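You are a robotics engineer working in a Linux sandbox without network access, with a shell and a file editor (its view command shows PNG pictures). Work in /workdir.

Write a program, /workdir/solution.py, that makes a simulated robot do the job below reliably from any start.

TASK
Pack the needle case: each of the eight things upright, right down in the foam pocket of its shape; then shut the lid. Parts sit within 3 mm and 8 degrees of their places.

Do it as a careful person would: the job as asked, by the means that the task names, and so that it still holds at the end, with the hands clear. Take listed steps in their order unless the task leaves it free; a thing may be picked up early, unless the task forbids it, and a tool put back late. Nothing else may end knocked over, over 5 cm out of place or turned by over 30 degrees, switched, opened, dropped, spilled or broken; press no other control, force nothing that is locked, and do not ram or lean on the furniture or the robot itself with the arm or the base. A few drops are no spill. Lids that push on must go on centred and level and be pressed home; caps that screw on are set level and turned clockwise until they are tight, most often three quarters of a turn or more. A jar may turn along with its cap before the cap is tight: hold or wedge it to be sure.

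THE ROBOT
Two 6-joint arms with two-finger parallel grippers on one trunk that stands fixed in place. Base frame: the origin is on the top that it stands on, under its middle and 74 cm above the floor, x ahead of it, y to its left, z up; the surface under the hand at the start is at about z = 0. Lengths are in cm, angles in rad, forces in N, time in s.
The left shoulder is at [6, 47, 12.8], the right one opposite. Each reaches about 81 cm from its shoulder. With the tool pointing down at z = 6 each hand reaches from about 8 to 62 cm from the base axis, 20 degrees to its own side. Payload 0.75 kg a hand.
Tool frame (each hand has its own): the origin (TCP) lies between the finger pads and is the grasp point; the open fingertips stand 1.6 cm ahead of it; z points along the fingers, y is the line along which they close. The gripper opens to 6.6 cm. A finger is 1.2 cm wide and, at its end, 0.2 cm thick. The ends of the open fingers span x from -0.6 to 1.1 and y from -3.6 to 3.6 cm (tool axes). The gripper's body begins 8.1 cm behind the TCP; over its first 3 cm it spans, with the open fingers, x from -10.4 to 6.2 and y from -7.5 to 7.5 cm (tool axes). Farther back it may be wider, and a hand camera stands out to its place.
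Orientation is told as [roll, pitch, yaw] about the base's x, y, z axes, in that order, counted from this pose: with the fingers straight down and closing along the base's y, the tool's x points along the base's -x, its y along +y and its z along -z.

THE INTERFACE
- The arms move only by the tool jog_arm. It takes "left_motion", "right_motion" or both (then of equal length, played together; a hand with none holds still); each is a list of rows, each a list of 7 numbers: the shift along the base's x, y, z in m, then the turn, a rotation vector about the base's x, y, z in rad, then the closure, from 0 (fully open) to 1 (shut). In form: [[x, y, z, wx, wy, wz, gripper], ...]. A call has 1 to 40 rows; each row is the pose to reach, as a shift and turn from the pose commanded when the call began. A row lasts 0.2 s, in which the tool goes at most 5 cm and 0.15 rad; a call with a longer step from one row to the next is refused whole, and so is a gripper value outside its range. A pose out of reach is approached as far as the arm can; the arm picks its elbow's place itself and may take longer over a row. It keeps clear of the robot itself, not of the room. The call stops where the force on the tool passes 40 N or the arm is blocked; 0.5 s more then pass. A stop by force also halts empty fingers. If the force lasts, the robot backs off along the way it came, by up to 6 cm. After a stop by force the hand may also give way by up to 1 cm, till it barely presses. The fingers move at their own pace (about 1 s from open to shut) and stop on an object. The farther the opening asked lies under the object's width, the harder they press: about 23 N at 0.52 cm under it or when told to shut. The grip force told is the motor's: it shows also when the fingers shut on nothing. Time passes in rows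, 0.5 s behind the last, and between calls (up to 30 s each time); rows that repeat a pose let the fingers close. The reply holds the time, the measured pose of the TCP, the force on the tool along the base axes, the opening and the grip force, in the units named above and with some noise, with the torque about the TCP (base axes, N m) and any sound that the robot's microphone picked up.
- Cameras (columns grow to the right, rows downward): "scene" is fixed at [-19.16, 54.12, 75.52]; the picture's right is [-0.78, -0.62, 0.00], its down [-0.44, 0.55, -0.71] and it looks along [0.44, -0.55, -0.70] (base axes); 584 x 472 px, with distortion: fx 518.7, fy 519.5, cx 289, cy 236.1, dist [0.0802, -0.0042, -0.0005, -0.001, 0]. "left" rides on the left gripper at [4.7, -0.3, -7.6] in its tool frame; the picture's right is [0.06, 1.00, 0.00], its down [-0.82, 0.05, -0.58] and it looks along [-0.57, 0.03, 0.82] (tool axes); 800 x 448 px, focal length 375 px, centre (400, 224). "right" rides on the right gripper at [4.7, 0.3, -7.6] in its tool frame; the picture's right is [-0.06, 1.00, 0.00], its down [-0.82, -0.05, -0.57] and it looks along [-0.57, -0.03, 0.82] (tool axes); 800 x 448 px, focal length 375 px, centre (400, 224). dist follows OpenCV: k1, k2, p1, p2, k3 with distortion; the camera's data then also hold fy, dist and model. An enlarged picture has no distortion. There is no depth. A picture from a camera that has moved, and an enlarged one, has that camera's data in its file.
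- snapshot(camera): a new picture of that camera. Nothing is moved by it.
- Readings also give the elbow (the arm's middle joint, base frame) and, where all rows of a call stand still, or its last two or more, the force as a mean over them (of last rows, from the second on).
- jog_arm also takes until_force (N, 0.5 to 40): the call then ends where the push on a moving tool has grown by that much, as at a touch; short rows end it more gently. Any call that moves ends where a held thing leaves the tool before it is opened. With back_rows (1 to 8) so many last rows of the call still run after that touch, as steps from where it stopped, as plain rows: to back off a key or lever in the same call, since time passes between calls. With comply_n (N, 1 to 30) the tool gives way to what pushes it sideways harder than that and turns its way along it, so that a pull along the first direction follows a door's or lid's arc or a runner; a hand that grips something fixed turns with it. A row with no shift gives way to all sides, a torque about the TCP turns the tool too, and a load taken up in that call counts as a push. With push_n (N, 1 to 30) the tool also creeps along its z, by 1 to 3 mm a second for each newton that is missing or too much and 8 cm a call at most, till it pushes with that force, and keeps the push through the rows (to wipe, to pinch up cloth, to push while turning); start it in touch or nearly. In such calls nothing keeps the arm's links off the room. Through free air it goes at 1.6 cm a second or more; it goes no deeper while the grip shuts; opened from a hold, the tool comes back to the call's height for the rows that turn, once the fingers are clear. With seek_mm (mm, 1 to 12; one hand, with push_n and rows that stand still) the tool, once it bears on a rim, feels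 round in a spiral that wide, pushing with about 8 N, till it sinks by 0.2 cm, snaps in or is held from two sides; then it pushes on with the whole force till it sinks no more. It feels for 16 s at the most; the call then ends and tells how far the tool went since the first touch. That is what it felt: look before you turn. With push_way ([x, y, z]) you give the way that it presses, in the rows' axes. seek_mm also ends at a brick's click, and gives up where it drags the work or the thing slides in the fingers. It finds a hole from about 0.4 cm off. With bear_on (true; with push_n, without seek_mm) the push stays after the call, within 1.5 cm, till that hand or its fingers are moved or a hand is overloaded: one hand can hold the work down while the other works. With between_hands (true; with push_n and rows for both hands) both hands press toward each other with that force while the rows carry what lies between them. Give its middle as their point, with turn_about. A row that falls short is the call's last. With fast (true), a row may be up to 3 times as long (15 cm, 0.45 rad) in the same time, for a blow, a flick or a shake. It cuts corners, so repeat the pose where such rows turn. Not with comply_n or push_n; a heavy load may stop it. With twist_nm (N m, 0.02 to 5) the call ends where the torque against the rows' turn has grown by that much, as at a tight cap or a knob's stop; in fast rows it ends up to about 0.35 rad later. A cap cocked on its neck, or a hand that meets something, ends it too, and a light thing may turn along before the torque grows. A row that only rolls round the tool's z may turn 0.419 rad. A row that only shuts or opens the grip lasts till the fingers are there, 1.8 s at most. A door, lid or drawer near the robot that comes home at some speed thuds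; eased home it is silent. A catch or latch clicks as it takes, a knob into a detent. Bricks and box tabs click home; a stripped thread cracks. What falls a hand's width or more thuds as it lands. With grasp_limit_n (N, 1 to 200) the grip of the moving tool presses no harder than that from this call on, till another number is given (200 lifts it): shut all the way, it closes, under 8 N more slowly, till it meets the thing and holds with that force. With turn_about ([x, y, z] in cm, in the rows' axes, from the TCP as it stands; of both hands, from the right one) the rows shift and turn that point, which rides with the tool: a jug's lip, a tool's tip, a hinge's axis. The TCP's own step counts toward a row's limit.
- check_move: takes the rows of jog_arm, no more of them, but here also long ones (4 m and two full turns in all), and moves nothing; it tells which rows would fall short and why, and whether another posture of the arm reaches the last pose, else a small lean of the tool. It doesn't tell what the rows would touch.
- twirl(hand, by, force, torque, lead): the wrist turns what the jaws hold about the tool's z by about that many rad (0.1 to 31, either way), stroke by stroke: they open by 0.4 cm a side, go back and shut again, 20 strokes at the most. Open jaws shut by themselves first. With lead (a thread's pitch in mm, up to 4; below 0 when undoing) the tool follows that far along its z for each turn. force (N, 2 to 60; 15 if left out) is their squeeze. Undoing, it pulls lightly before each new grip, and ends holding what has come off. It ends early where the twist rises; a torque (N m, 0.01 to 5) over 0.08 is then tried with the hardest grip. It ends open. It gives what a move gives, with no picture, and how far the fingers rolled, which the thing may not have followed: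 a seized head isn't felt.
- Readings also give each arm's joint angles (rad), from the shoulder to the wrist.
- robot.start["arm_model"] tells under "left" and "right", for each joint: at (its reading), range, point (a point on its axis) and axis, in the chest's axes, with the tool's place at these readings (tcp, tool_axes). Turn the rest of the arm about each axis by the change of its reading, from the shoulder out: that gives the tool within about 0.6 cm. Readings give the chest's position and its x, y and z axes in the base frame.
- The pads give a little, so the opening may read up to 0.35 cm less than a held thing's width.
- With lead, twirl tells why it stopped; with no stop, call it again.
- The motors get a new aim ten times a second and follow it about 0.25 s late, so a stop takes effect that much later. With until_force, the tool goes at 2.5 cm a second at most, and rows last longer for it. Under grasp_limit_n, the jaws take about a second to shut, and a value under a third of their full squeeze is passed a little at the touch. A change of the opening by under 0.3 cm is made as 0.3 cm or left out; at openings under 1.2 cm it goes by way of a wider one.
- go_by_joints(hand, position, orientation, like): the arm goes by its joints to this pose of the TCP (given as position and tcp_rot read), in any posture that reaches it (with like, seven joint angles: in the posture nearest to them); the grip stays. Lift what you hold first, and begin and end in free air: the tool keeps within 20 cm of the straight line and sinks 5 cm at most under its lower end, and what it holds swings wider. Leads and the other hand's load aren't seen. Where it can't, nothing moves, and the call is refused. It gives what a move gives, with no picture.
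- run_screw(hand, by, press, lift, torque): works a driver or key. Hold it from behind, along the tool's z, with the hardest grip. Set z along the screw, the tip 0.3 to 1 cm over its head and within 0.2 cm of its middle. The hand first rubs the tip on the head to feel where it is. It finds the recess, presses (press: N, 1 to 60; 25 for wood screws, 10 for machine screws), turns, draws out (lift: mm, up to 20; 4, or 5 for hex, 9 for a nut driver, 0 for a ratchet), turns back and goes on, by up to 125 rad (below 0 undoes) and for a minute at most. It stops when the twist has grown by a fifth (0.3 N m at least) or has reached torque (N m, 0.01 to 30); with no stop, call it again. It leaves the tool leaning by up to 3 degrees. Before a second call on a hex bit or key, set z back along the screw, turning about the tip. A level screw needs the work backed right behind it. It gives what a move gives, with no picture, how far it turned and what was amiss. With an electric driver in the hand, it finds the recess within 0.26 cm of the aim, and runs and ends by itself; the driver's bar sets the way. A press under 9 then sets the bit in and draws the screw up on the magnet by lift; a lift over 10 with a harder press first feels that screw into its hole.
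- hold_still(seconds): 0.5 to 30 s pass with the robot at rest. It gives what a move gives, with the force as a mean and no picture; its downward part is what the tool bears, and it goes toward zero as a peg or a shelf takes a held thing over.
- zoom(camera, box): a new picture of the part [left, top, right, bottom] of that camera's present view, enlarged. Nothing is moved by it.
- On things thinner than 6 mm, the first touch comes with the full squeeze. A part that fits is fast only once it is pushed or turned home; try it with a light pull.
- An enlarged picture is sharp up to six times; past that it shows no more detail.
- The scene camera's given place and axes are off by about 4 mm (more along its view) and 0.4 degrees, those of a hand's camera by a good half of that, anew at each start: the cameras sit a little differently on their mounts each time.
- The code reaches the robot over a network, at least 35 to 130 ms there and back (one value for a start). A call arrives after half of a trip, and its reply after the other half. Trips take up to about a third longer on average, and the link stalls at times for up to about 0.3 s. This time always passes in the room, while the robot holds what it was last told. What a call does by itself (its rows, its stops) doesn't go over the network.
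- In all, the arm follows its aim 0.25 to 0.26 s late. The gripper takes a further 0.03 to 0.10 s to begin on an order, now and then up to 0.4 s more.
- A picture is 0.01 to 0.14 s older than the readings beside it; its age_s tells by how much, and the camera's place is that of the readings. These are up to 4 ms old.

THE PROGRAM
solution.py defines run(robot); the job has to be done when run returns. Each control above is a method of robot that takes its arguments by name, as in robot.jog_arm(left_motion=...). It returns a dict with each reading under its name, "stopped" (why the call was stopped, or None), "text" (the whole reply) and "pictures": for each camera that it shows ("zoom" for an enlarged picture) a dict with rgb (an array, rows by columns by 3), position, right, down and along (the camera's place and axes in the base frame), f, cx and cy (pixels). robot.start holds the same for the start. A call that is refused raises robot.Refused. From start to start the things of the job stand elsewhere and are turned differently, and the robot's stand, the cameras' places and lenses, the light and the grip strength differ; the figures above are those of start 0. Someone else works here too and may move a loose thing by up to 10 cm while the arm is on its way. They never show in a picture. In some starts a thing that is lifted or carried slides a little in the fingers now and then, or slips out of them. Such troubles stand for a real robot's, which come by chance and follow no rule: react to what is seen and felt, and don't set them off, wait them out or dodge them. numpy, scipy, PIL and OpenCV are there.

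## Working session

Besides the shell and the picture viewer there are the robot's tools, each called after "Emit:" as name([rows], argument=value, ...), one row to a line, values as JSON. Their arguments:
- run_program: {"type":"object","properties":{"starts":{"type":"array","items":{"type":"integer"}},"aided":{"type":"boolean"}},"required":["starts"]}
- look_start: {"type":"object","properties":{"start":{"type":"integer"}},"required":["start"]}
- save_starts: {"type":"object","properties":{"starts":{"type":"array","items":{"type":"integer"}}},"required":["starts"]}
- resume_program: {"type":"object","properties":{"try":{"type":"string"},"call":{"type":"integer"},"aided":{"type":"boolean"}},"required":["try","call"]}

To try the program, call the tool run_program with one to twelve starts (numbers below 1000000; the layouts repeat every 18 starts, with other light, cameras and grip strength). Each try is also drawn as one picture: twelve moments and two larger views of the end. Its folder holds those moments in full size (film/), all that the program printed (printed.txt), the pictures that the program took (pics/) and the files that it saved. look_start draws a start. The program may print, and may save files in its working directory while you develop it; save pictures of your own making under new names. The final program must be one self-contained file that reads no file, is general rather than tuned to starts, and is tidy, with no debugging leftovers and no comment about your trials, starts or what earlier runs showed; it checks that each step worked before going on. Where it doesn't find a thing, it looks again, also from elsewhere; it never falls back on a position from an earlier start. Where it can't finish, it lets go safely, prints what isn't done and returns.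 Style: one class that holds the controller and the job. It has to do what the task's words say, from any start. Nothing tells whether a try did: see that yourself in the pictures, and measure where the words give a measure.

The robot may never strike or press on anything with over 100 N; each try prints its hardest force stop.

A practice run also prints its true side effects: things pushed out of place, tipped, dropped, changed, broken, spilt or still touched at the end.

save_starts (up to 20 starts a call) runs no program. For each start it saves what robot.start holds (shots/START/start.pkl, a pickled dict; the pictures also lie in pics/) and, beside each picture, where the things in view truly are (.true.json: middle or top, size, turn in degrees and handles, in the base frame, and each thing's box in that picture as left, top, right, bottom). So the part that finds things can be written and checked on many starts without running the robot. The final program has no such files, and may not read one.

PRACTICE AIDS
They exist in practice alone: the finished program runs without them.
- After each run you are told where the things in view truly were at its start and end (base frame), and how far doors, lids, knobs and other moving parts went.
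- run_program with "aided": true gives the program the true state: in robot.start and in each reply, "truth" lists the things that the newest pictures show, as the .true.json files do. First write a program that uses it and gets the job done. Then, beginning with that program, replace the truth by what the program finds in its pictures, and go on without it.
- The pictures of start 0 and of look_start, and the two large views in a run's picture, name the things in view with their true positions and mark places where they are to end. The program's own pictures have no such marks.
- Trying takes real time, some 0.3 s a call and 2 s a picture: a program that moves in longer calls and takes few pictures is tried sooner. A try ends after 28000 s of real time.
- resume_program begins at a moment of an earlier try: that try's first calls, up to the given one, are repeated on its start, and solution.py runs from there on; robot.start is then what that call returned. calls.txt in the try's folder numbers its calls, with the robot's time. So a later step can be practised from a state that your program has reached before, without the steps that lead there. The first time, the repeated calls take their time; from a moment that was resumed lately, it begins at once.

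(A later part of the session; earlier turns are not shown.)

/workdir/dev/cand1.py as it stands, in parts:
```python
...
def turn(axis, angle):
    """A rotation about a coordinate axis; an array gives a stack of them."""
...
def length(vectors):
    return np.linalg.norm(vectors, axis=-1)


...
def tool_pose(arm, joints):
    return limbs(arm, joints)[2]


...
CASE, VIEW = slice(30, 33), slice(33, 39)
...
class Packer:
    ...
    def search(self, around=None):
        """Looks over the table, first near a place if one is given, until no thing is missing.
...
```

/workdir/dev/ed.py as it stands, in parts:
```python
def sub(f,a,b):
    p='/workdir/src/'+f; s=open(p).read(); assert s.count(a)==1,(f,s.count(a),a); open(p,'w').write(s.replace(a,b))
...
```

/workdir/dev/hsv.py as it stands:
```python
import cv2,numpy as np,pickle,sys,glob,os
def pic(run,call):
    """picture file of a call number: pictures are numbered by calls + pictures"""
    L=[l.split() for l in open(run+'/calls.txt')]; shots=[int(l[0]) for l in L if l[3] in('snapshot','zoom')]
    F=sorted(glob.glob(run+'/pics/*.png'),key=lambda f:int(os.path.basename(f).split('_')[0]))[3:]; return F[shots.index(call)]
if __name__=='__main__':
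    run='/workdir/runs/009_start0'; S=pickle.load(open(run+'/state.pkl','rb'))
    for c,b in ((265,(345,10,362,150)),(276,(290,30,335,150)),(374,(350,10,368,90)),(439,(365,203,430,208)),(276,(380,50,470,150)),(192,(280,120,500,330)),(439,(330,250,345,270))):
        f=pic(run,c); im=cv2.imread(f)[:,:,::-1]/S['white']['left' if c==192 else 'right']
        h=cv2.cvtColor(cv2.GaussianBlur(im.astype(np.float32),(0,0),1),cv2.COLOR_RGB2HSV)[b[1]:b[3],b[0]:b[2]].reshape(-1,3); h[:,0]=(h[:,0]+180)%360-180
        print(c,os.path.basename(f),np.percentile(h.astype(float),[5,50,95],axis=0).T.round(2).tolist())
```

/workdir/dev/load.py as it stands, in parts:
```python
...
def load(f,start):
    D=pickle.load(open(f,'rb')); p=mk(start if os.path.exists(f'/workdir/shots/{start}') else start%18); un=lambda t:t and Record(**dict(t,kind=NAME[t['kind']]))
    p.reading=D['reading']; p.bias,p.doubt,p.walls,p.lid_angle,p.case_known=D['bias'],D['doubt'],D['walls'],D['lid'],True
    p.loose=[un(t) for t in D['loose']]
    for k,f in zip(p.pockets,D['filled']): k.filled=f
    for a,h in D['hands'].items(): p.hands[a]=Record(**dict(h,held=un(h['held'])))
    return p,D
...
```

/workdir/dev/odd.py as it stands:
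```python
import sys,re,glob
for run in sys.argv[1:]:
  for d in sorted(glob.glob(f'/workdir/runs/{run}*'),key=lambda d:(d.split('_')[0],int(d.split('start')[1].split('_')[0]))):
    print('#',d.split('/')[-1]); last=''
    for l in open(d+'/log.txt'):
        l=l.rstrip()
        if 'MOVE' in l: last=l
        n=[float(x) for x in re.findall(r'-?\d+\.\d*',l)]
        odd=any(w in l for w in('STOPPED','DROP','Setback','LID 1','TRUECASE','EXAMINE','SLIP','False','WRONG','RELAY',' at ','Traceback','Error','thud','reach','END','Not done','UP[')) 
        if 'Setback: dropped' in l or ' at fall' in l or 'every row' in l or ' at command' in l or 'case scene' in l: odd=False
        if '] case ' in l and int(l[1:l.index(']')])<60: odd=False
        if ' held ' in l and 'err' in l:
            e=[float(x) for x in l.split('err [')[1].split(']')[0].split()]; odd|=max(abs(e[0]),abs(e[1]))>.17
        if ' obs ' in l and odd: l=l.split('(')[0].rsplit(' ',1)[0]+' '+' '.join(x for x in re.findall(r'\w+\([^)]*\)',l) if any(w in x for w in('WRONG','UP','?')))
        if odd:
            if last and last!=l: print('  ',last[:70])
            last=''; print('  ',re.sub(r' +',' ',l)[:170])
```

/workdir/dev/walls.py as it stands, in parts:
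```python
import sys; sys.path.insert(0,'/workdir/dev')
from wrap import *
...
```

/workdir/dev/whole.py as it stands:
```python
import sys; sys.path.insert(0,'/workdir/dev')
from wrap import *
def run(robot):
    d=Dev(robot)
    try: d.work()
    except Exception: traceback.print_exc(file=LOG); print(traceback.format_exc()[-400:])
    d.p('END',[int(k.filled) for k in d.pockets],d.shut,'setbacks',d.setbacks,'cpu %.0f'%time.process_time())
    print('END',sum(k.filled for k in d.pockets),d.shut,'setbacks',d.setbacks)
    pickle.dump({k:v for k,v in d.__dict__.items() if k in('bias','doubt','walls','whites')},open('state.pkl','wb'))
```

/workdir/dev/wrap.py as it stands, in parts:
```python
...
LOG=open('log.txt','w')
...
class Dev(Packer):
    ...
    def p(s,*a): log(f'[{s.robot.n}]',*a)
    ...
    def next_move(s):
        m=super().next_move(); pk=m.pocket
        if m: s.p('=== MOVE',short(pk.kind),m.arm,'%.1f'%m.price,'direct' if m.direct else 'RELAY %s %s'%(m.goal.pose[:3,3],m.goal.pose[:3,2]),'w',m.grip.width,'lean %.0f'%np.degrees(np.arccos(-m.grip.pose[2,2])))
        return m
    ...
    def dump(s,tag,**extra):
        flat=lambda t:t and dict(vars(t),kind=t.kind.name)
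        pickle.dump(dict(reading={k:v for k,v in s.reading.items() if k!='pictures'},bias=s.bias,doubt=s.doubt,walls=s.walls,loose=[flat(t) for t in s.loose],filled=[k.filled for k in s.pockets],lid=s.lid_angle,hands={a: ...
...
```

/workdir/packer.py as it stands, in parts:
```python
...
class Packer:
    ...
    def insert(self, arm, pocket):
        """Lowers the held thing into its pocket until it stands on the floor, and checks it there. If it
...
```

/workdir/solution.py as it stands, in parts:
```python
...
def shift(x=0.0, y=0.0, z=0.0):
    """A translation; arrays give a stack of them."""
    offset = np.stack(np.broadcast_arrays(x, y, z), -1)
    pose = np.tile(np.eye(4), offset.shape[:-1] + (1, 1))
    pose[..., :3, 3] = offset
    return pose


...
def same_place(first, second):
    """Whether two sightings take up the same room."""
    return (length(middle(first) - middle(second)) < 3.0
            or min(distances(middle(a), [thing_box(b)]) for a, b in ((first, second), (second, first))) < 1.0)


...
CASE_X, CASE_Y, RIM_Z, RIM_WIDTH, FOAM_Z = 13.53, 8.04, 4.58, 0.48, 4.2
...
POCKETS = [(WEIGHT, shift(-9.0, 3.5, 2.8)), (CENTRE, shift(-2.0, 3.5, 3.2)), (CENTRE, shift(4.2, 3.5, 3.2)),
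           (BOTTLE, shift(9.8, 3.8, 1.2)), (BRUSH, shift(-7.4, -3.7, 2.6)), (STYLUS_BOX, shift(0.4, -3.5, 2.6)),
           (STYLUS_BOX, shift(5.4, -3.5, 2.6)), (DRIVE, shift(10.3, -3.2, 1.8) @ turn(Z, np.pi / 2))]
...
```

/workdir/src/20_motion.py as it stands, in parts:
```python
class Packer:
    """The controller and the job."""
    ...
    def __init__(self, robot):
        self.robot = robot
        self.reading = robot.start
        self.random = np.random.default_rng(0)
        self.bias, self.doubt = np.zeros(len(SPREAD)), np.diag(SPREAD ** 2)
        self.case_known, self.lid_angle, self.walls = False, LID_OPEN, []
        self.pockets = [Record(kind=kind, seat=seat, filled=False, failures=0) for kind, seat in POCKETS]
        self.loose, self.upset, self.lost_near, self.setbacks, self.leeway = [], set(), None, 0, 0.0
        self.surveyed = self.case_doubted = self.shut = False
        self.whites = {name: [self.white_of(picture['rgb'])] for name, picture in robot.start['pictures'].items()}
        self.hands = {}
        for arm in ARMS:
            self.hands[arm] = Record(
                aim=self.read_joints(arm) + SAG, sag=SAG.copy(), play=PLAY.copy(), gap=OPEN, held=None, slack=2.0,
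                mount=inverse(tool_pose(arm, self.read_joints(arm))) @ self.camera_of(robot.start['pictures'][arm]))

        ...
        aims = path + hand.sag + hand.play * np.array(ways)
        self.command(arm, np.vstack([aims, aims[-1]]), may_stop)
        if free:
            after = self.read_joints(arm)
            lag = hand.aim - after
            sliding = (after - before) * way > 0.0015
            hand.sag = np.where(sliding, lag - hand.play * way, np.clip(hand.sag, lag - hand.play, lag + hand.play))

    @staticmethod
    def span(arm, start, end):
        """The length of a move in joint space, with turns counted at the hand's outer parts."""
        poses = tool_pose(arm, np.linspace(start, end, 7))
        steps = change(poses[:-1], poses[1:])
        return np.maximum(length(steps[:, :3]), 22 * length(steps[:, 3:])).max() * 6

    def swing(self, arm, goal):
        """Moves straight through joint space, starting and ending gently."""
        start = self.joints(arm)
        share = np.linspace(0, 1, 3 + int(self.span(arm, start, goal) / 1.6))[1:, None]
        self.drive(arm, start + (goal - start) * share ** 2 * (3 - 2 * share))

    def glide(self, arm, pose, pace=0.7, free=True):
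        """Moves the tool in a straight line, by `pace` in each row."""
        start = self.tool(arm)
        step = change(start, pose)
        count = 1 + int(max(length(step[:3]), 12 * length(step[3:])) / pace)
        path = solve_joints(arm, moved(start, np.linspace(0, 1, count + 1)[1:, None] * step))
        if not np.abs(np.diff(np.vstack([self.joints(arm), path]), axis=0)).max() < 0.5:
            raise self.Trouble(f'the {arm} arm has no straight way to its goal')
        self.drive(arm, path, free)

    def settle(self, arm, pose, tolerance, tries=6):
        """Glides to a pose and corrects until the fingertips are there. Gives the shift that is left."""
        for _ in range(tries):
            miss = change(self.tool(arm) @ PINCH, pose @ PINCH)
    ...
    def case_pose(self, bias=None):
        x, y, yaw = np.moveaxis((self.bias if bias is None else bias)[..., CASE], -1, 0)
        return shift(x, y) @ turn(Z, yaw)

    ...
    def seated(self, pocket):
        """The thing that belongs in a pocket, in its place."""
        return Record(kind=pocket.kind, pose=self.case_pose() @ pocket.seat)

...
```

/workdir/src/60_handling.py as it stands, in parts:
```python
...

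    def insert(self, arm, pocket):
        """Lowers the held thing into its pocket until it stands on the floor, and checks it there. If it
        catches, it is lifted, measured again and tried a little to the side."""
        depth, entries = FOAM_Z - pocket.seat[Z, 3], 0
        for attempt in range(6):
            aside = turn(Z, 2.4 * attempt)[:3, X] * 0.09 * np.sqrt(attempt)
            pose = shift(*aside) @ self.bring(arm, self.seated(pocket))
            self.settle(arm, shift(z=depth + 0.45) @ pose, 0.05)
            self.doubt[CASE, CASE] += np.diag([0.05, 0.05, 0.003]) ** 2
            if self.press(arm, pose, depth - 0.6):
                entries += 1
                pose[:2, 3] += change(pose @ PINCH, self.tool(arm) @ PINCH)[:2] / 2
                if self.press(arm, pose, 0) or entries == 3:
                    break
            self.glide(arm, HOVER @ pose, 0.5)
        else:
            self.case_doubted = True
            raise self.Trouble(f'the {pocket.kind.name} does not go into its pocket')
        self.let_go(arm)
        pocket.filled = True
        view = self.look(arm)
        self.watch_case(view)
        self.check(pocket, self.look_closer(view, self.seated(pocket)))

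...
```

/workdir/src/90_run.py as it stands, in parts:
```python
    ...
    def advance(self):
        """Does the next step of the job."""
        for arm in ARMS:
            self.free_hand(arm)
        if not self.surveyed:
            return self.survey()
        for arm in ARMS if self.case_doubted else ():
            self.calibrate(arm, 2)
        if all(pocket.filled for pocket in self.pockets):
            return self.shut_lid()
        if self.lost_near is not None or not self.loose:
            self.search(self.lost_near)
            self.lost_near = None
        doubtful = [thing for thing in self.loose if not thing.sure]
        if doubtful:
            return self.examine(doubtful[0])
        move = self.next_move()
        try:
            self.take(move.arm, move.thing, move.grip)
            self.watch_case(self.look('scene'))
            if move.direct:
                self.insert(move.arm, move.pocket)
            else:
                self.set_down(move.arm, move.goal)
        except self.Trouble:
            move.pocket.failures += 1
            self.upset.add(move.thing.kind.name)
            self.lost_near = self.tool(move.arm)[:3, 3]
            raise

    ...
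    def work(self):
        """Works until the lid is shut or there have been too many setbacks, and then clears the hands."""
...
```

View /workdir/v/a.jpg

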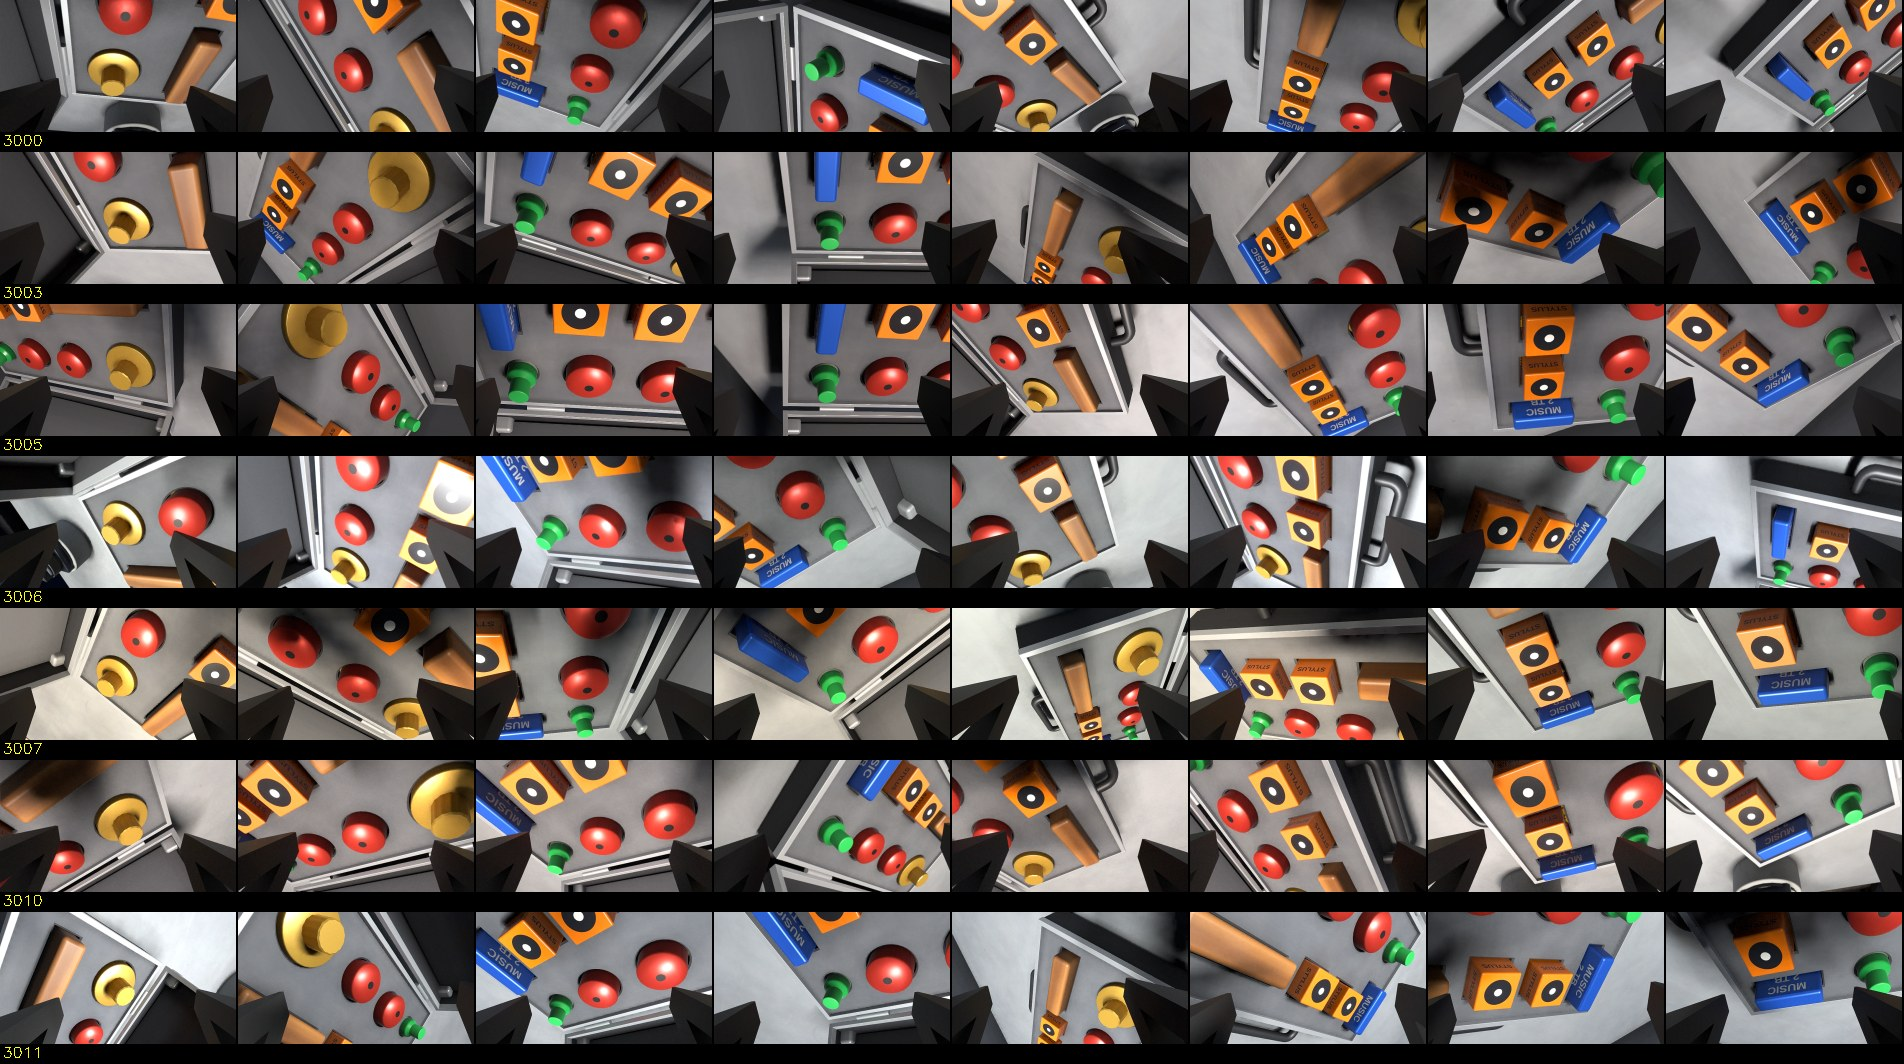

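View /workdir/runs/041_start3011/film.png

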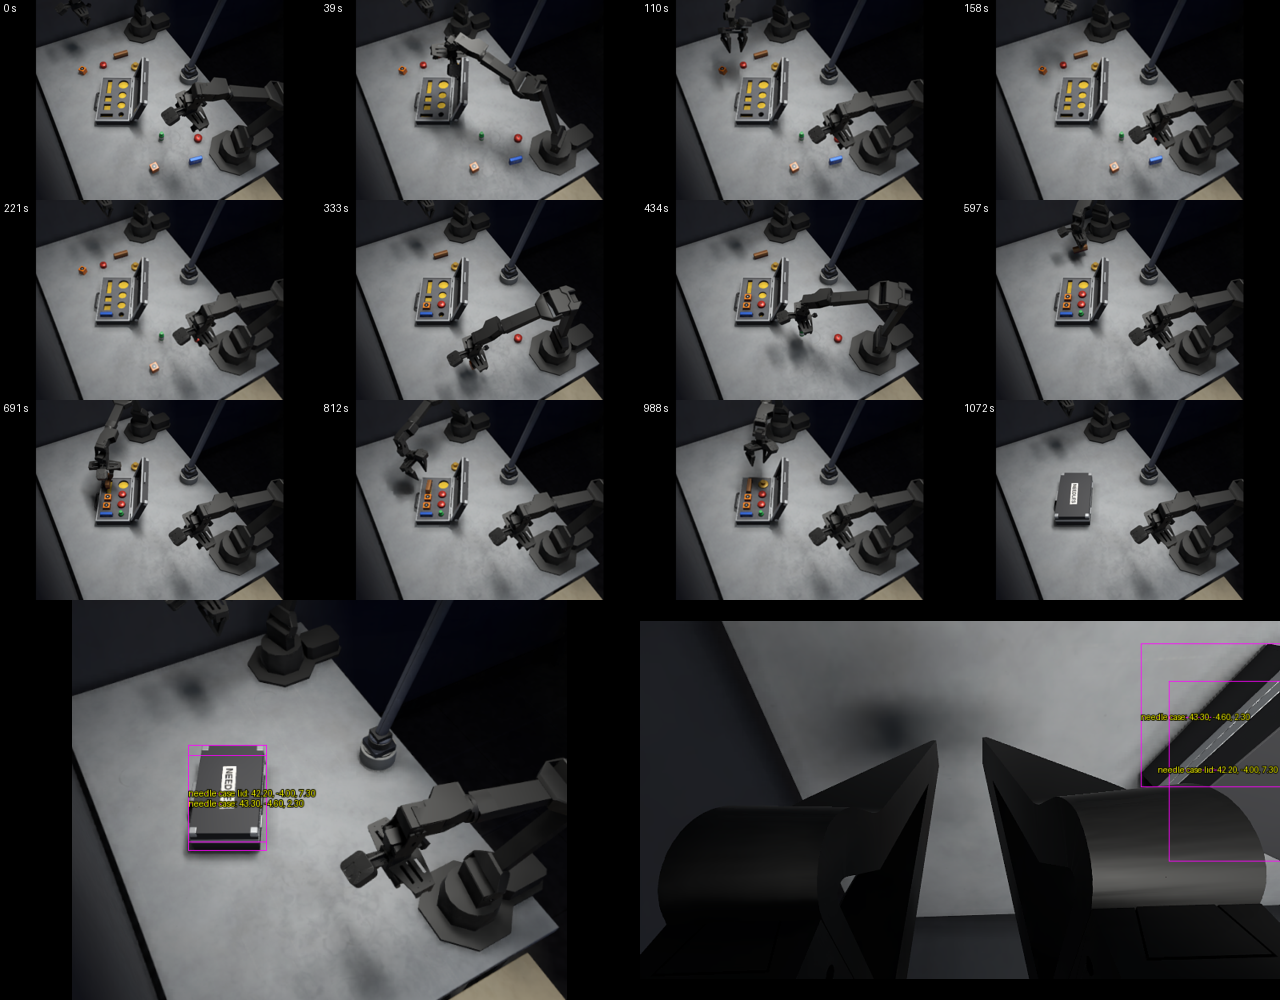

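```bash
cd /workdir
cp dev/whole.py solution.py
```

```text
(no output)
```

Emit:
run_program(starts=[3011,3003,3002,3010], aided=true)

```text
start 3011: the program ran to its end; ended at 788 s after 402 calls; force stops 0; side effects: none; picture: runs/042_start3011/film.png
truly, at the start (base frame, cm): needle case middle [43.3, -4.7, 2.3], turned 61.0 degrees; record weight middle [22.6, -20.7, 2.0], turned -135.0 degrees; record centre middle [16.5, 34.0, 1.3], turned -8.0 degrees; record centre middle [38.3, -30.6, 1.3], turned 48.0 degrees; stylus cleaner bottle middle [31.4, 25.4, 2.8], turned -19.0 degrees; record brush middle [26.3, -32.9, 1.7], turned 175.0 degrees; stylus box middle [41.4, 37.0, 1.7], turned 89.0 degrees; stylus box middle [49.9, -31.5, 1.7], turned -56.0 degrees; music drive middle [23.9, 42.9, 2.2], turned 77.0 degrees; needle case lid middle [30.0, 2.6, 11.6], turned to 110.0 degrees (shut 0.0, open 110.0)
truly, at the end (base frame, cm): needle case middle [43.3, -4.7, 2.3], turned 61.0 degrees; record weight middle [34.8, -10.2, 4.8], turned -94.0 degrees; record centre middle [38.0, -4.1, 4.5], turned -158.0 degrees; record centre middle [41.0, 1.4, 4.5], turned 71.0 degrees; stylus cleaner bottle middle [43.5, 6.3, 4.0], turned -19.0 degrees; record brush middle [41.8, -12.3, 4.3], turned -119.0 degrees; stylus box middle [45.4, -5.3, 4.3], turned 61.0 degrees; stylus box middle [47.7, -1.0, 4.3], turned -28.0 degrees; music drive middle [49.7, 3.5, 4.0], turned 61.0 degrees; needle case lid middle [42.2, -4.1, 7.3], turned to -0.0 degrees (shut 0.0, open 110.0)
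truly, parts that move: needle case lid turns from 0 (shut) to 110 (open) degrees: 110 at the start, -0 to 110 on the way, -0 at the end
END 8 True setbacks 1

start 3003: the program ran to its end; ended at 908 s after 406 calls; force stops 0; side effects: none; picture: runs/042_start3003/film.png
truly, at the start (base frame, cm): needle case middle [36.9, -6.8, 2.3], turned 16.0 degrees; record weight middle [40.2, -37.6, 2.0], turned 64.0 degrees; record centre middle [36.3, 23.8, 1.3], turned -7.0 degrees; record centre middle [7.6, -28.6, 1.3], turned 36.0 degrees; stylus cleaner bottle middle [46.2, 32.2, 2.8], turned -146.0 degrees; record brush middle [45.9, -25.5, 1.7], turned 65.0 degrees; stylus box middle [27.8, 15.5, 1.7], turned 168.0 degrees; stylus box middle [22.1, -34.2, 1.7], turned -130.0 degrees; music drive middle [14.8, 16.2, 2.2], turned 107.0 degrees; needle case lid middle [32.8, 7.8, 11.6], turned to 110.0 degrees (shut 0.0, open 110.0)
truly, at the end (base frame, cm): needle case middle [36.9, -6.8, 2.3], turned 16.0 degrees; record centre middle [33.6, -2.5, 4.5], turned -50.0 degrees; record centre middle [39.7, -0.9, 4.5], turned 11.0 degrees; stylus cleaner bottle middle [45.0, 0.9, 4.0], turned 59.0 degrees; stylus box middle [38.0, -8.7, 4.3], turned 106.0 degrees; stylus box middle [42.7, -7.3, 4.3], turned -164.0 degrees; music drive middle [47.4, -5.6, 4.0], turned 16.0 degrees; needle case lid middle [36.6, -5.6, 7.3], turned to -0.0 degrees (shut 0.0, open 110.0)
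truly, parts that move: needle case lid turns from 0 (shut) to 110 (open) degrees: 110 at the start, -0 to 110 on the way, -0 at the end
END 8 True setbacks 1

start 3002: the program ran to its end; ended at 894 s after 403 calls; force stops 0; side effects: none; picture: runs/042_start3002/film.png
truly, at the start (base frame, cm): needle case middle [49.9, -2.8, 2.3], turned 5.0 degrees; record weight middle [62.9, -27.4, 2.0], turned -80.0 degrees; record centre middle [49.0, 29.1, 1.3], turned 38.0 degrees; record centre middle [28.6, -31.6, 1.3], turned 20.0 degrees; stylus cleaner bottle middle [31.9, 21.0, 2.8], turned -40.0 degrees; record brush middle [35.2, -28.0, 1.7], turned -77.0 degrees; stylus box middle [46.3, 16.1, 1.7], turned -173.0 degrees; stylus box middle [28.4, -11.9, 1.7], turned -10.0 degrees; music drive middle [23.6, 25.4, 2.2], turned -175.0 degrees; needle case lid middle [48.5, 12.3, 11.6], turned to 110.0 degrees (shut 0.0, open 110.0)
truly, at the end (base frame, cm): needle case middle [49.9, -2.8, 2.3], turned 5.0 degrees; record weight middle [40.6, 1.4, 4.8], turned -76.0 degrees; record centre middle [47.5, 1.8, 4.5], turned 41.0 degrees; record centre middle [53.6, 2.6, 4.5], turned 99.0 degrees; stylus cleaner bottle middle [59.3, 3.3, 4.0], turned -51.0 degrees; record brush middle [42.7, -5.8, 4.3], turned -175.0 degrees; stylus box middle [50.6, -4.8, 4.3], turned -175.0 degrees; stylus box middle [55.5, -4.4, 4.3], turned 5.0 degrees; music drive middle [60.3, -3.6, 4.0], turned 5.0 degrees
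truly, parts that move: needle case lid turns from 0 (shut) to 110 (open) degrees: 110 at the start, -0 to 110 on the way, -0 at the end
END 8 True setbacks 0

start 3010: the program ran to its end; ended at 717 s after 331 calls; force stops 0; side effects: none; picture: runs/042_start3010/film.png
truly, at the start (base frame, cm): needle case middle [22.9, -1.2, 2.3], turned -158.0 degrees; record weight middle [40.1, -42.3, 2.0], turned -163.0 degrees; record centre middle [38.9, 20.9, 1.3], turned -167.0 degrees; record centre middle [28.0, -45.1, 1.3], turned -135.0 degrees; stylus cleaner bottle middle [23.8, 37.8, 2.8], turned -161.0 degrees; record brush middle [49.3, -9.8, 1.7], turned 84.0 degrees; stylus box middle [44.7, 32.5, 1.7], turned -119.0 degrees; stylus box middle [44.8, -26.4, 1.7], turned -36.0 degrees; music drive middle [50.7, 23.2, 2.2], turned 139.0 degrees; needle case lid middle [28.7, -15.3, 11.6], turned to 110.0 degrees (shut 0.0, open 110.0)
truly, at the end (base frame, cm): needle case middle [22.9, -1.2, 2.3], turned -158.0 degrees; stylus cleaner bottle middle [15.9, -9.9, 4.0], turned 161.0 degrees; stylus box middle [17.2, -1.3, 4.3], turned -68.0 degrees; music drive middle [12.7, -3.6, 4.0], turned 22.0 degrees; needle case lid middle [23.4, -2.4, 7.3], turned to -0.0 degrees (shut 0.0, open 110.0)
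truly, parts that move: needle case lid turns from 0 (shut) to 110 (open) degrees: 110 at the start, -0 to 110 on the way, -0 at the end
END 8 True setbacks 0
```

```bash
cd /workdir && python3 dev/odd.py 042 | head -40; cat > dev/zooms.py <<'EOF'
import sys,glob,os,cv2,numpy as np
sys.path.insert(0,'/workdir/dev')
from hsv import pic
run='/workdir/runs/'+sys.argv[1]; a,b=int(sys.argv[2]),int(sys.argv[3])
L=[l.split() for l in open(run+'/calls.txt')]; ims=[]
for l in L:
    if l[3]=='zoom' and a<=int(l[0])<=b:
        im=np.clip(cv2.imread(pic(run,int(l[0])))*1.3,0,255).astype(np.uint8); s=min(376/im.shape[1],212/im.shape[0]); im=cv2.resize(im,None,fx=s,fy=s,interpolation=cv2.INTER_AREA)
        c=np.zeros((214,378,3),np.uint8); c[:im.shape[0],:im.shape[1]]=im; cv2.putText(c,l[0],(2,205),0,.6,(0,255,255),2); ims.append(c)
ims+=[ims[0]*0]*(-len(ims)%5)
cv2.imwrite('/workdir/v/a.jpg',np.vstack([np.hstack(ims[i:i+5]) for i in range(0,len(ims),5)]),[cv2.IMWRITE_JPEG_QUALITY,88])
EOF
awk '$2>585 && $2<900 && $4=="zoom"{printf "%s ",$1}' runs/041_start3011/calls.txt; python3 dev/zooms.py 041_start3011 285 450
```

```text
# 042_start3002
   [62] === MOVE drive left 17.5 RELAY [24.83 4.21 0. ] [0. 0. 1.] w 1.6 lean 10
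   [167] === MOVE centre right 6.7 direct w 3.8 lean 35
   [195] press 0.0 False 3 [-0. 0.02 0.31]
   [212] === MOVE box left 16.0 RELAY [ 15.09 -16.42 0. ] [0. 0. 1.] w 3.2 lean 45
   [325] === MOVE brush right 3.5 direct w 2.2 lean 5
   [396] LID 1.8
   [397] LID 1.6
   [403] END [1, 1, 1, 1, 1, 1, 1, 1] True setbacks 0 cpu 57
# 042_start3003
   [57] === MOVE bottle left 3.4 direct w 1.6 lean 10
   [82] press 2.4 False 3 [ 0.01 -0.11 2.76]
   [86] held bottle SLIP 0.58/159/0.68 0.58/193/0.82 d [ 0.02 -0. 0.03 2.21] err [-0.11 0.08 0.04] tilt 2.7 vs 3
   [129] === MOVE centre right 4.1 direct w 3.8 lean 15
   [135] at take < advance
   Setback: the record centre is not where it was.
   [153] EXAMINE centre(4.8,-22.2 0.92/1.0 err0.4) 1.032-0.00 1.010-0.00 1.010-0.00 0.996-0.00 0.991-0.00
   [305] === MOVE brush right 3.7 direct w 2.2 lean 5
   [321] held brush 0.70/77/0.82 0.70/77/0.82 d [-0. -0.04 0.01 -0.16] err [-0.18 -0.11 0.02] tilt 0.3 vs 0
   [332] press 0.0 False 3 [-0.01 0.03 0.55]
   [336] held brush SLIP 0.66/30/0.32 0.68/78/0.83 d [-0.09 -0.03 -0.08 9.99] err [-0.13 -0.06 -0.11] tilt 10.0 vs 10
   [406] END [1, 1, 1, 1, 1, 1, 1, 1] True setbacks 1 cpu 62
# 042_start3010
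   [183] === MOVE drive left 2.9 direct w 1.6 lean 5
   [201] held drive 0.91/96/0.79 0.92/97/0.80 d [-0.03 0.01 0.07 -0.2 ] err [ 0.07 -0.22 -0.12] tilt 0.2 vs 0
   [243] === MOVE bottle left 1.8 direct w 1.6 lean 15
   [262] held bottle 0.82/206/0.87 0.82/204/0.87 d [-0.01 0.02 -0.05 -0.05] err [ 0.1 -0.26 -0. ] tilt 0.4 vs 1
   [324] LID 1.9
   [325] LID 1.7
   [331] END [1, 1, 1, 1, 1, 1, 1, 1] True setbacks 0 cpu 42
# 042_start3011
   [142] === MOVE box left 10.4 RELAY [13.17 16.8 0. ] [0. 0. 1.] w 3.2 lean 5
   [162] === MOVE box right 4.2 direct w 3.2 lean 20
   [168] at take < advance
   Setback: the stylus box is not where it was.
   [184] EXAMINE box(15.5,9.2 0.86/1.0 err1.1) 0.982-0.00 0.959-0.00 0.959-0.00 0.946-0.00 0.944-0.00
   [242] === MOVE centre left 12.6 RELAY [ 12.78 -14.93 0. ] [0. 0. 1.] w 3.8 lean 15
   [333] === MOVE weight right 1.9 direct w 2.4 lean 10
   [402] END [1, 1, 1, 1, 1, 1, 1, 1] True setbacks 1 cpu 46
299 304 317 321 324 328 333 336 343 348 362 375 387 391 396 400 404 408 417 422 436 
```

View /workdir/v/a.jpg

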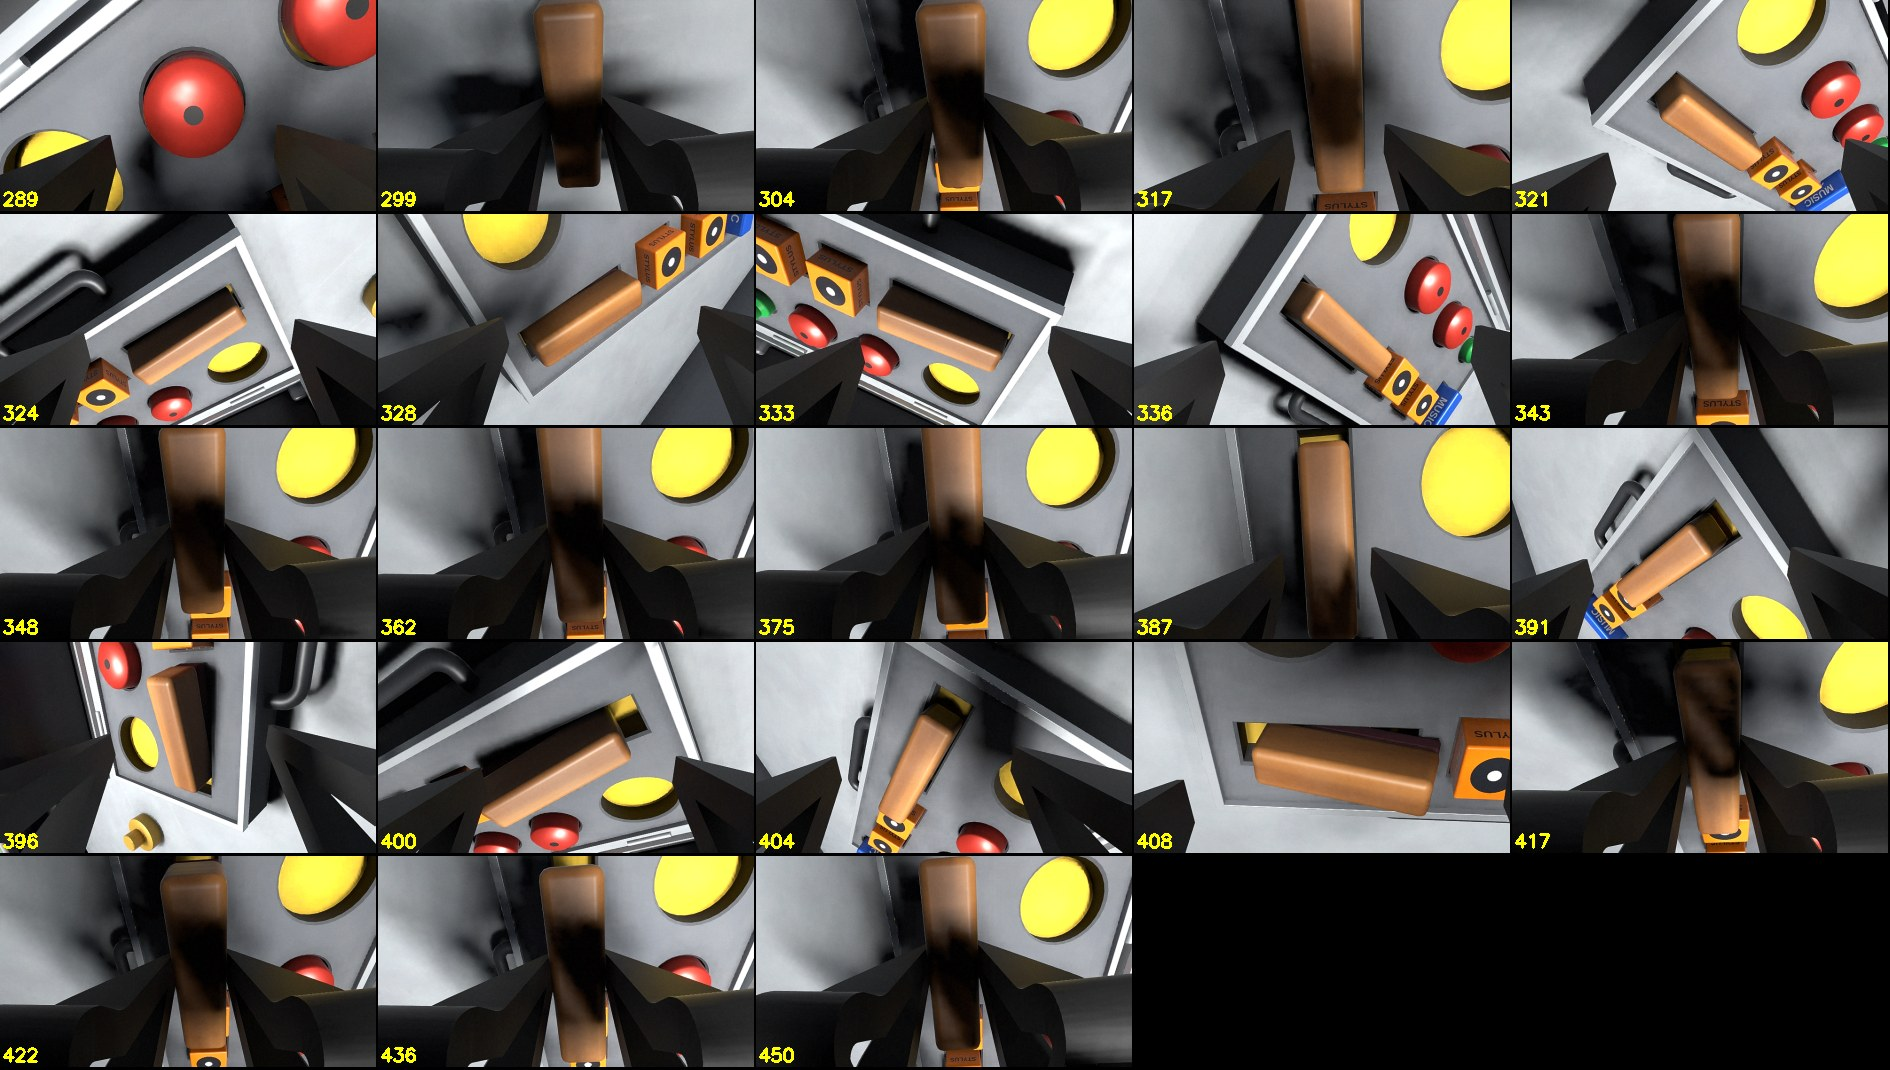

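```bash
cd /workdir && cp dev/cand1.py solution.py && cat > dev/t_bias.py <<'EOF'
from load import *
import re
rows={}
for f in sorted(glob.glob('/workdir/runs/03[679]*/log.txt')+glob.glob('/workdir/runs/04*/log.txt')):
    run=os.path.dirname(f); L=open(f).read().split('\n'); ways=sorted(int(w.split('way')[-1][:-4]) for w in glob.glob(run+'/way*.pkl')); direct=False; first=False
    for i,l in enumerate(L):
        if 'MOVE' in l: direct='direct' in l; first=True
        m=re.search(r'\[(\d+)\] held (\w+) .*err \[([^\]]*)\] tilt ([\d.]+) vs (\d+)',l)
        if m and direct and 'press' in L[i+1]+L[i+2] and first:
            first=False
            n=int(m[1]); D=pickle.load(open(f'{run}/way{max(w for w in ways if w<n)}.pkl','rb')); T=tool_pose(D['arm'],D['way'][-1]); C=turn(Z,D['bias'][CASE][2])
            e=C[:3,:3]@np.array(m[3].split(),float); x=T[:2,X]/length(T[:2,X]); y=np.array([-x[1],x[0]])
            rest=[]
            for k in L[i+1:]:
                if 'MOVE' in k: break
                rest.append(k)
            fails=sum(' held ' in k for k in rest); calls=[int(k.split()[4]) for k in rest if ' press ' in k][:2]
            ck=[k for k in rest if 'CHECK' in k][:1]; bad=bool(ck) and 'true' in ck[0] and int(ck[0].split()[-1])>2
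            rows.setdefault(m[2],[]).append((e[:2]@x,e[:2]@y,e[2],fails,sum(calls),bad,np.degrees(np.arctan2(T[:2,Z]@x,-T[Z,Z])),run[-13:]))
for k,r in rows.items():
    A=np.array([x[:7] for x in r],float); print(k,len(r),'mean',A[:,:3].mean(0).round(3),'sd',A[:,:3].std(0).round(3),'retries %.2f'%(A[:,3]>0).mean(),'rocked %.2f'%(A[:,4]>2).mean(),'bad',A[:,5].sum())
for x in sorted(rows['brush']): 
    if x[3] or x[4]>2 or x[5]: print(np.round(x[:7],2),x[7])
pickle.dump(rows,open('/tmp/rows.pkl','wb'))
EOF
cd dev && python3 t_bias.py
```

```text
box 67 mean [0.02 0.   0.02] sd [0.05 0.05 0.05] retries 0.03 rocked 0.43 bad 0.0
brush 35 mean [ 0.   -0.01 -0.04] sd [0.22 0.06 0.06] retries 0.09 rocked 0.31 bad 3.0
centre 68 mean [-0.03 -0.   -0.04] sd [0.07 0.06 0.05] retries 0.06 rocked 0.40 bad 0.0
bottle 34 mean [0.04 0.01 0.03] sd [0.09 0.07 0.08] retries 0.06 rocked 0.26 bad 0.0
weight 34 mean [-0.04 -0.   -0.04] sd [0.07 0.06 0.05] retries 0.03 rocked 0.44 bad 0.0
drive 34 mean [-0.05  0.02 -0.1 ] sd [0.12 0.06 0.06] retries 0.00 rocked 0.21 bad 0.0
[-0.18 -0.11  0.02  1.    5.    0.   -5.28] 042_start3003
[-0.14 -0.04 -0.03  0.    5.    1.    0.03] 040_start2011
[-0.1   0.02 -0.18  1.    4.    1.    0.16] 037_start2011
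[-0.09 -0.11 -0.06  0.    2.    1.   -5.25] 037_start2013
[-0.07  0.07 -0.09  0.    3.    0.   -4.84] 037_start2009
[ -0.06  -0.03  -0.04   0.     4.     0.   -15.16] 040_start2022
[  0.01  -0.02  -0.04   0.     3.     0.   -29.66] 039_start2023
[  0.02  -0.    -0.02   0.     3.     0.   -49.62] 036_start2006
[ 0.02 -0.04  0.02  0.    3.    0.    0.23] 036_start2003
[ 0.06  0.03 -0.02  0.    3.    0.   -5.19] 040_start2011
[ 0.16 -0.09 -0.01  0.    3.    0.   -4.95] 040_start2021
[ 1.19  0.11 -0.07  2.    5.    0.   -9.76] 037_start2017
```

```bash
cd /workdir && awk '/MOVE brush/{f=1} f&&/MOVE/&&!/brush/{exit} f' runs/037_start2017/log.txt | cut -c1-170 | head -30; cat dev/faults.py | head -40
```

```text
[174] === MOVE brush right 3.9 direct w 2.2 lean 10
[178] obs right brush(46.2,-24.4 0.82/0.6 err1.4)
[190] held brush SLIP 0.75/46/0.46 0.76/61/0.57 d [-0.05  0.08  0.08 -1.07] err [ 1.19  0.11 -0.07] tilt 1.0 vs 0
[198] press 1.0 True 2 [0.07 0.14 1.24]
[201] press 0.0 False 3 [-0.06  0.05  0.43]
[205] held brush SLIP 0.73/25/0.25 0.79/72/0.69 d [ -0.48  -0.04  -0.31 -14.74] err [ 0.82  0.05 -0.23] tilt 14.6 vs 13
[210] held brush SLIP 0.78/67/0.61 0.86/105/0.87 d [-0.83 -0.1   0.02  1.24] err [-0.1   0.08 -0.04] tilt 1.6 vs 2
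[214] press 1.0 True 1 [0.02 0.1  0.73]
[216] press 0.0 True 2 [0.06 0.02 0.13]
[220] CHECK brush True 0.95 [-0.02  0.13  0.06  0.06 -0.01] true [-0.04 -0.07  0.  ] 0
import sys,os; sys.path.insert(0,'/workdir/dev')
from wrap import *
class Fall(Dev):
    """practice only: lets things fall into their own pockets"""
    def press(s,arm,pose,height):
        k=s.hands[arm].held.kind; s.done=getattr(s,'done',set())
        if k.name not in s.done and k in (WEIGHT,CENTRE,BOTTLE,BRUSH):
            s.done.add(k.name); s.p('DROP',short(k)); s.set_gap(arm,s.reading[arm+'_finger_gap']+1.2); s.robot.hold_still(seconds=1)
            s.glide(arm,shift(z=6)@s.tool(arm)); s.set_gap(arm,0); raise s.Trouble('dropped')
        return super().press(arm,pose,height)
class Shift(Dev):
    """practice only: makes the belief about the case wrong"""
    def take(s,arm,thing,grip):
        s.n=getattr(s,'n',0)+1
        if s.n==2: s.bias[CASE]+=[4,-3,.17]; s.p('DROP case belief')
        super().take(arm,thing,grip)
    def bring(s,*a,**k):
        if s.n==5: s.n+=1; s.bias[CASE]+=[-2,2,0]; s.p('DROP case belief')
        if s.n==8: s.n+=1; s.bias[CASE]+=[.8,.5,.05]; s.p('DROP case belief')
        return super().bring(*a,**k)
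def run(robot):
    n=int(os.getcwd().split('start')[-1].split('/')[0]) if 'start' in os.getcwd() else 0
    d={1100:Fall,1103:Fall,1101:Shift,1102:Shift}.get(n,Dev)(robot); print(type(d).__name__)
    try: d.work()
    except Exception: traceback.print_exc(file=LOG); print(traceback.format_exc()[-400:])
    d.p('END',[int(k.filled) for k in d.pockets],d.shut,'setbacks',d.setbacks,'cpu %.0f'%time.process_time())
    print('END',sum(k.filled for k in d.pockets),d.shut,'setbacks',d.setbacks)
    pickle.dump({k:v for k,v in d.__dict__.items() if k in('bias','doubt','walls','whites')},open('state.pkl','wb'))
```

```bash
cd /workdir && python3 - <<'EOF'
import sys; sys.path.insert(0,'dev')
from ed import *
sub('60_handling.py',"""    def insert(self, arm, pocket):
        \"\"\"Lowers the held thing into its pocket until it stands on the floor, and checks it there. If it
        catches, it is lifted, measured again and tried a little to the side.\"\"\"
        depth, entries = FOAM_Z - pocket.seat[Z, 3], 0
        for attempt in range(6):
            aside = turn(Z, 2.4 * attempt)[:3, X] * 0.09 * np.sqrt(attempt)
            pose = shift(*aside) @ self.bring(arm, self.seated(pocket))
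""","""    @staticmethod
    def dodge(pocket, pose):
        \"\"\"Whether a thing at this pose has tipped off the pocket's edge. If so, the aim moves away from that edge.\"\"\"
        lean = pose[:3, Z] * [1, 1, 0]
        tipped = 0.05 < length(lean) < 0.5
        if tipped:
            pocket.aside = 0.8 * pocket.aside + 0.18 * lean / length(lean)
        return tipped

    def insert(self, arm, pocket):
        \"\"\"Lowers the held thing into its pocket until it stands on the floor, and checks it there. If it
        catches, it is lifted, measured again and tried a little to the side.\"\"\"
        depth, entries, guesses, pose = FOAM_Z - pocket.seat[Z, 3], 0, 0, None
        for _ in range(6):
            last, pose = pose, self.bring(arm, self.seated(pocket))
            if last is not None and not self.dodge(pocket, last @ self.hands[arm].held.pose):
                guesses += 1
            pose = shift(*pocket.aside + turn(Z, 2.4 * guesses)[:3, X] * 0.09 * np.sqrt(guesses)) @ pose
""")
sub('20_motion.py',"""        self.pockets = [Record(kind=kind, seat=seat, filled=False, failures=0) for kind, seat in POCKETS]
""","""        self.pockets = [Record(kind=kind, seat=seat, filled=False, failures=0, aside=np.zeros(3))
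                        for kind, seat in POCKETS]
""")
sub('90_run.py',"""        move = self.next_move()
        try:
""","""        move = self.next_move()
        if same_place(move.thing, self.seated(move.pocket)):
            self.dodge(move.pocket, move.thing.pose)
        try:
""")
EOF
bash dev/build.sh; awk 'length>120' src/*.py
cat > dev/bias.py <<'EOF'
import sys,os; sys.path.insert(0,'/workdir/dev')
from wrap import *
class Off(Dev):
    """practice only: a lasting error of the aim at each pocket"""
    def survey(s):
        super().survey(); r=np.random.default_rng(int(abs(s.bias[CASE][0])*1000))
        for k in s.pockets:
            a=r.uniform(0,7); e=np.array([np.cos(a),np.sin(a),0])*.25
            if k.kind.turns==2: e=k.seat[:3,X]*r.choice([-.35,.35])
            k.error=s.case_pose()[:3,:3]@e
    def bring(s,arm,goal,exactly=True):
        pose=super().bring(arm,goal,exactly)
        return shift(*s.now.error)@pose if exactly else pose
    def insert(s,arm,pocket): s.now=pocket; s.p('INSERT error',pocket.error,'aside',pocket.aside); super().insert(arm,pocket)
    def dodge(s,pocket,pose):
        t=Packer.dodge(pocket,pose); s.p('DODGE',t,pose[:2,Z],'left',(pocket.error+pocket.aside)[:2]); return t
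def run(robot):
    d=Off(robot)
    try: d.work()
    except Exception: traceback.print_exc(file=LOG); print(traceback.format_exc()[-400:])
    d.p('END',[int(k.filled) for k in d.pockets],d.shut,'setbacks',d.setbacks,'cpu %.0f'%time.process_time())
    print('END',sum(k.filled for k in d.pockets),d.shut,'setbacks',d.setbacks)
    pickle.dump({k:v for k,v in d.__dict__.items() if k in('bias','doubt','walls','whites')},open('state.pkl','wb'))
EOF
cp dev/bias.py solution.py
```

```text
(no output)
```

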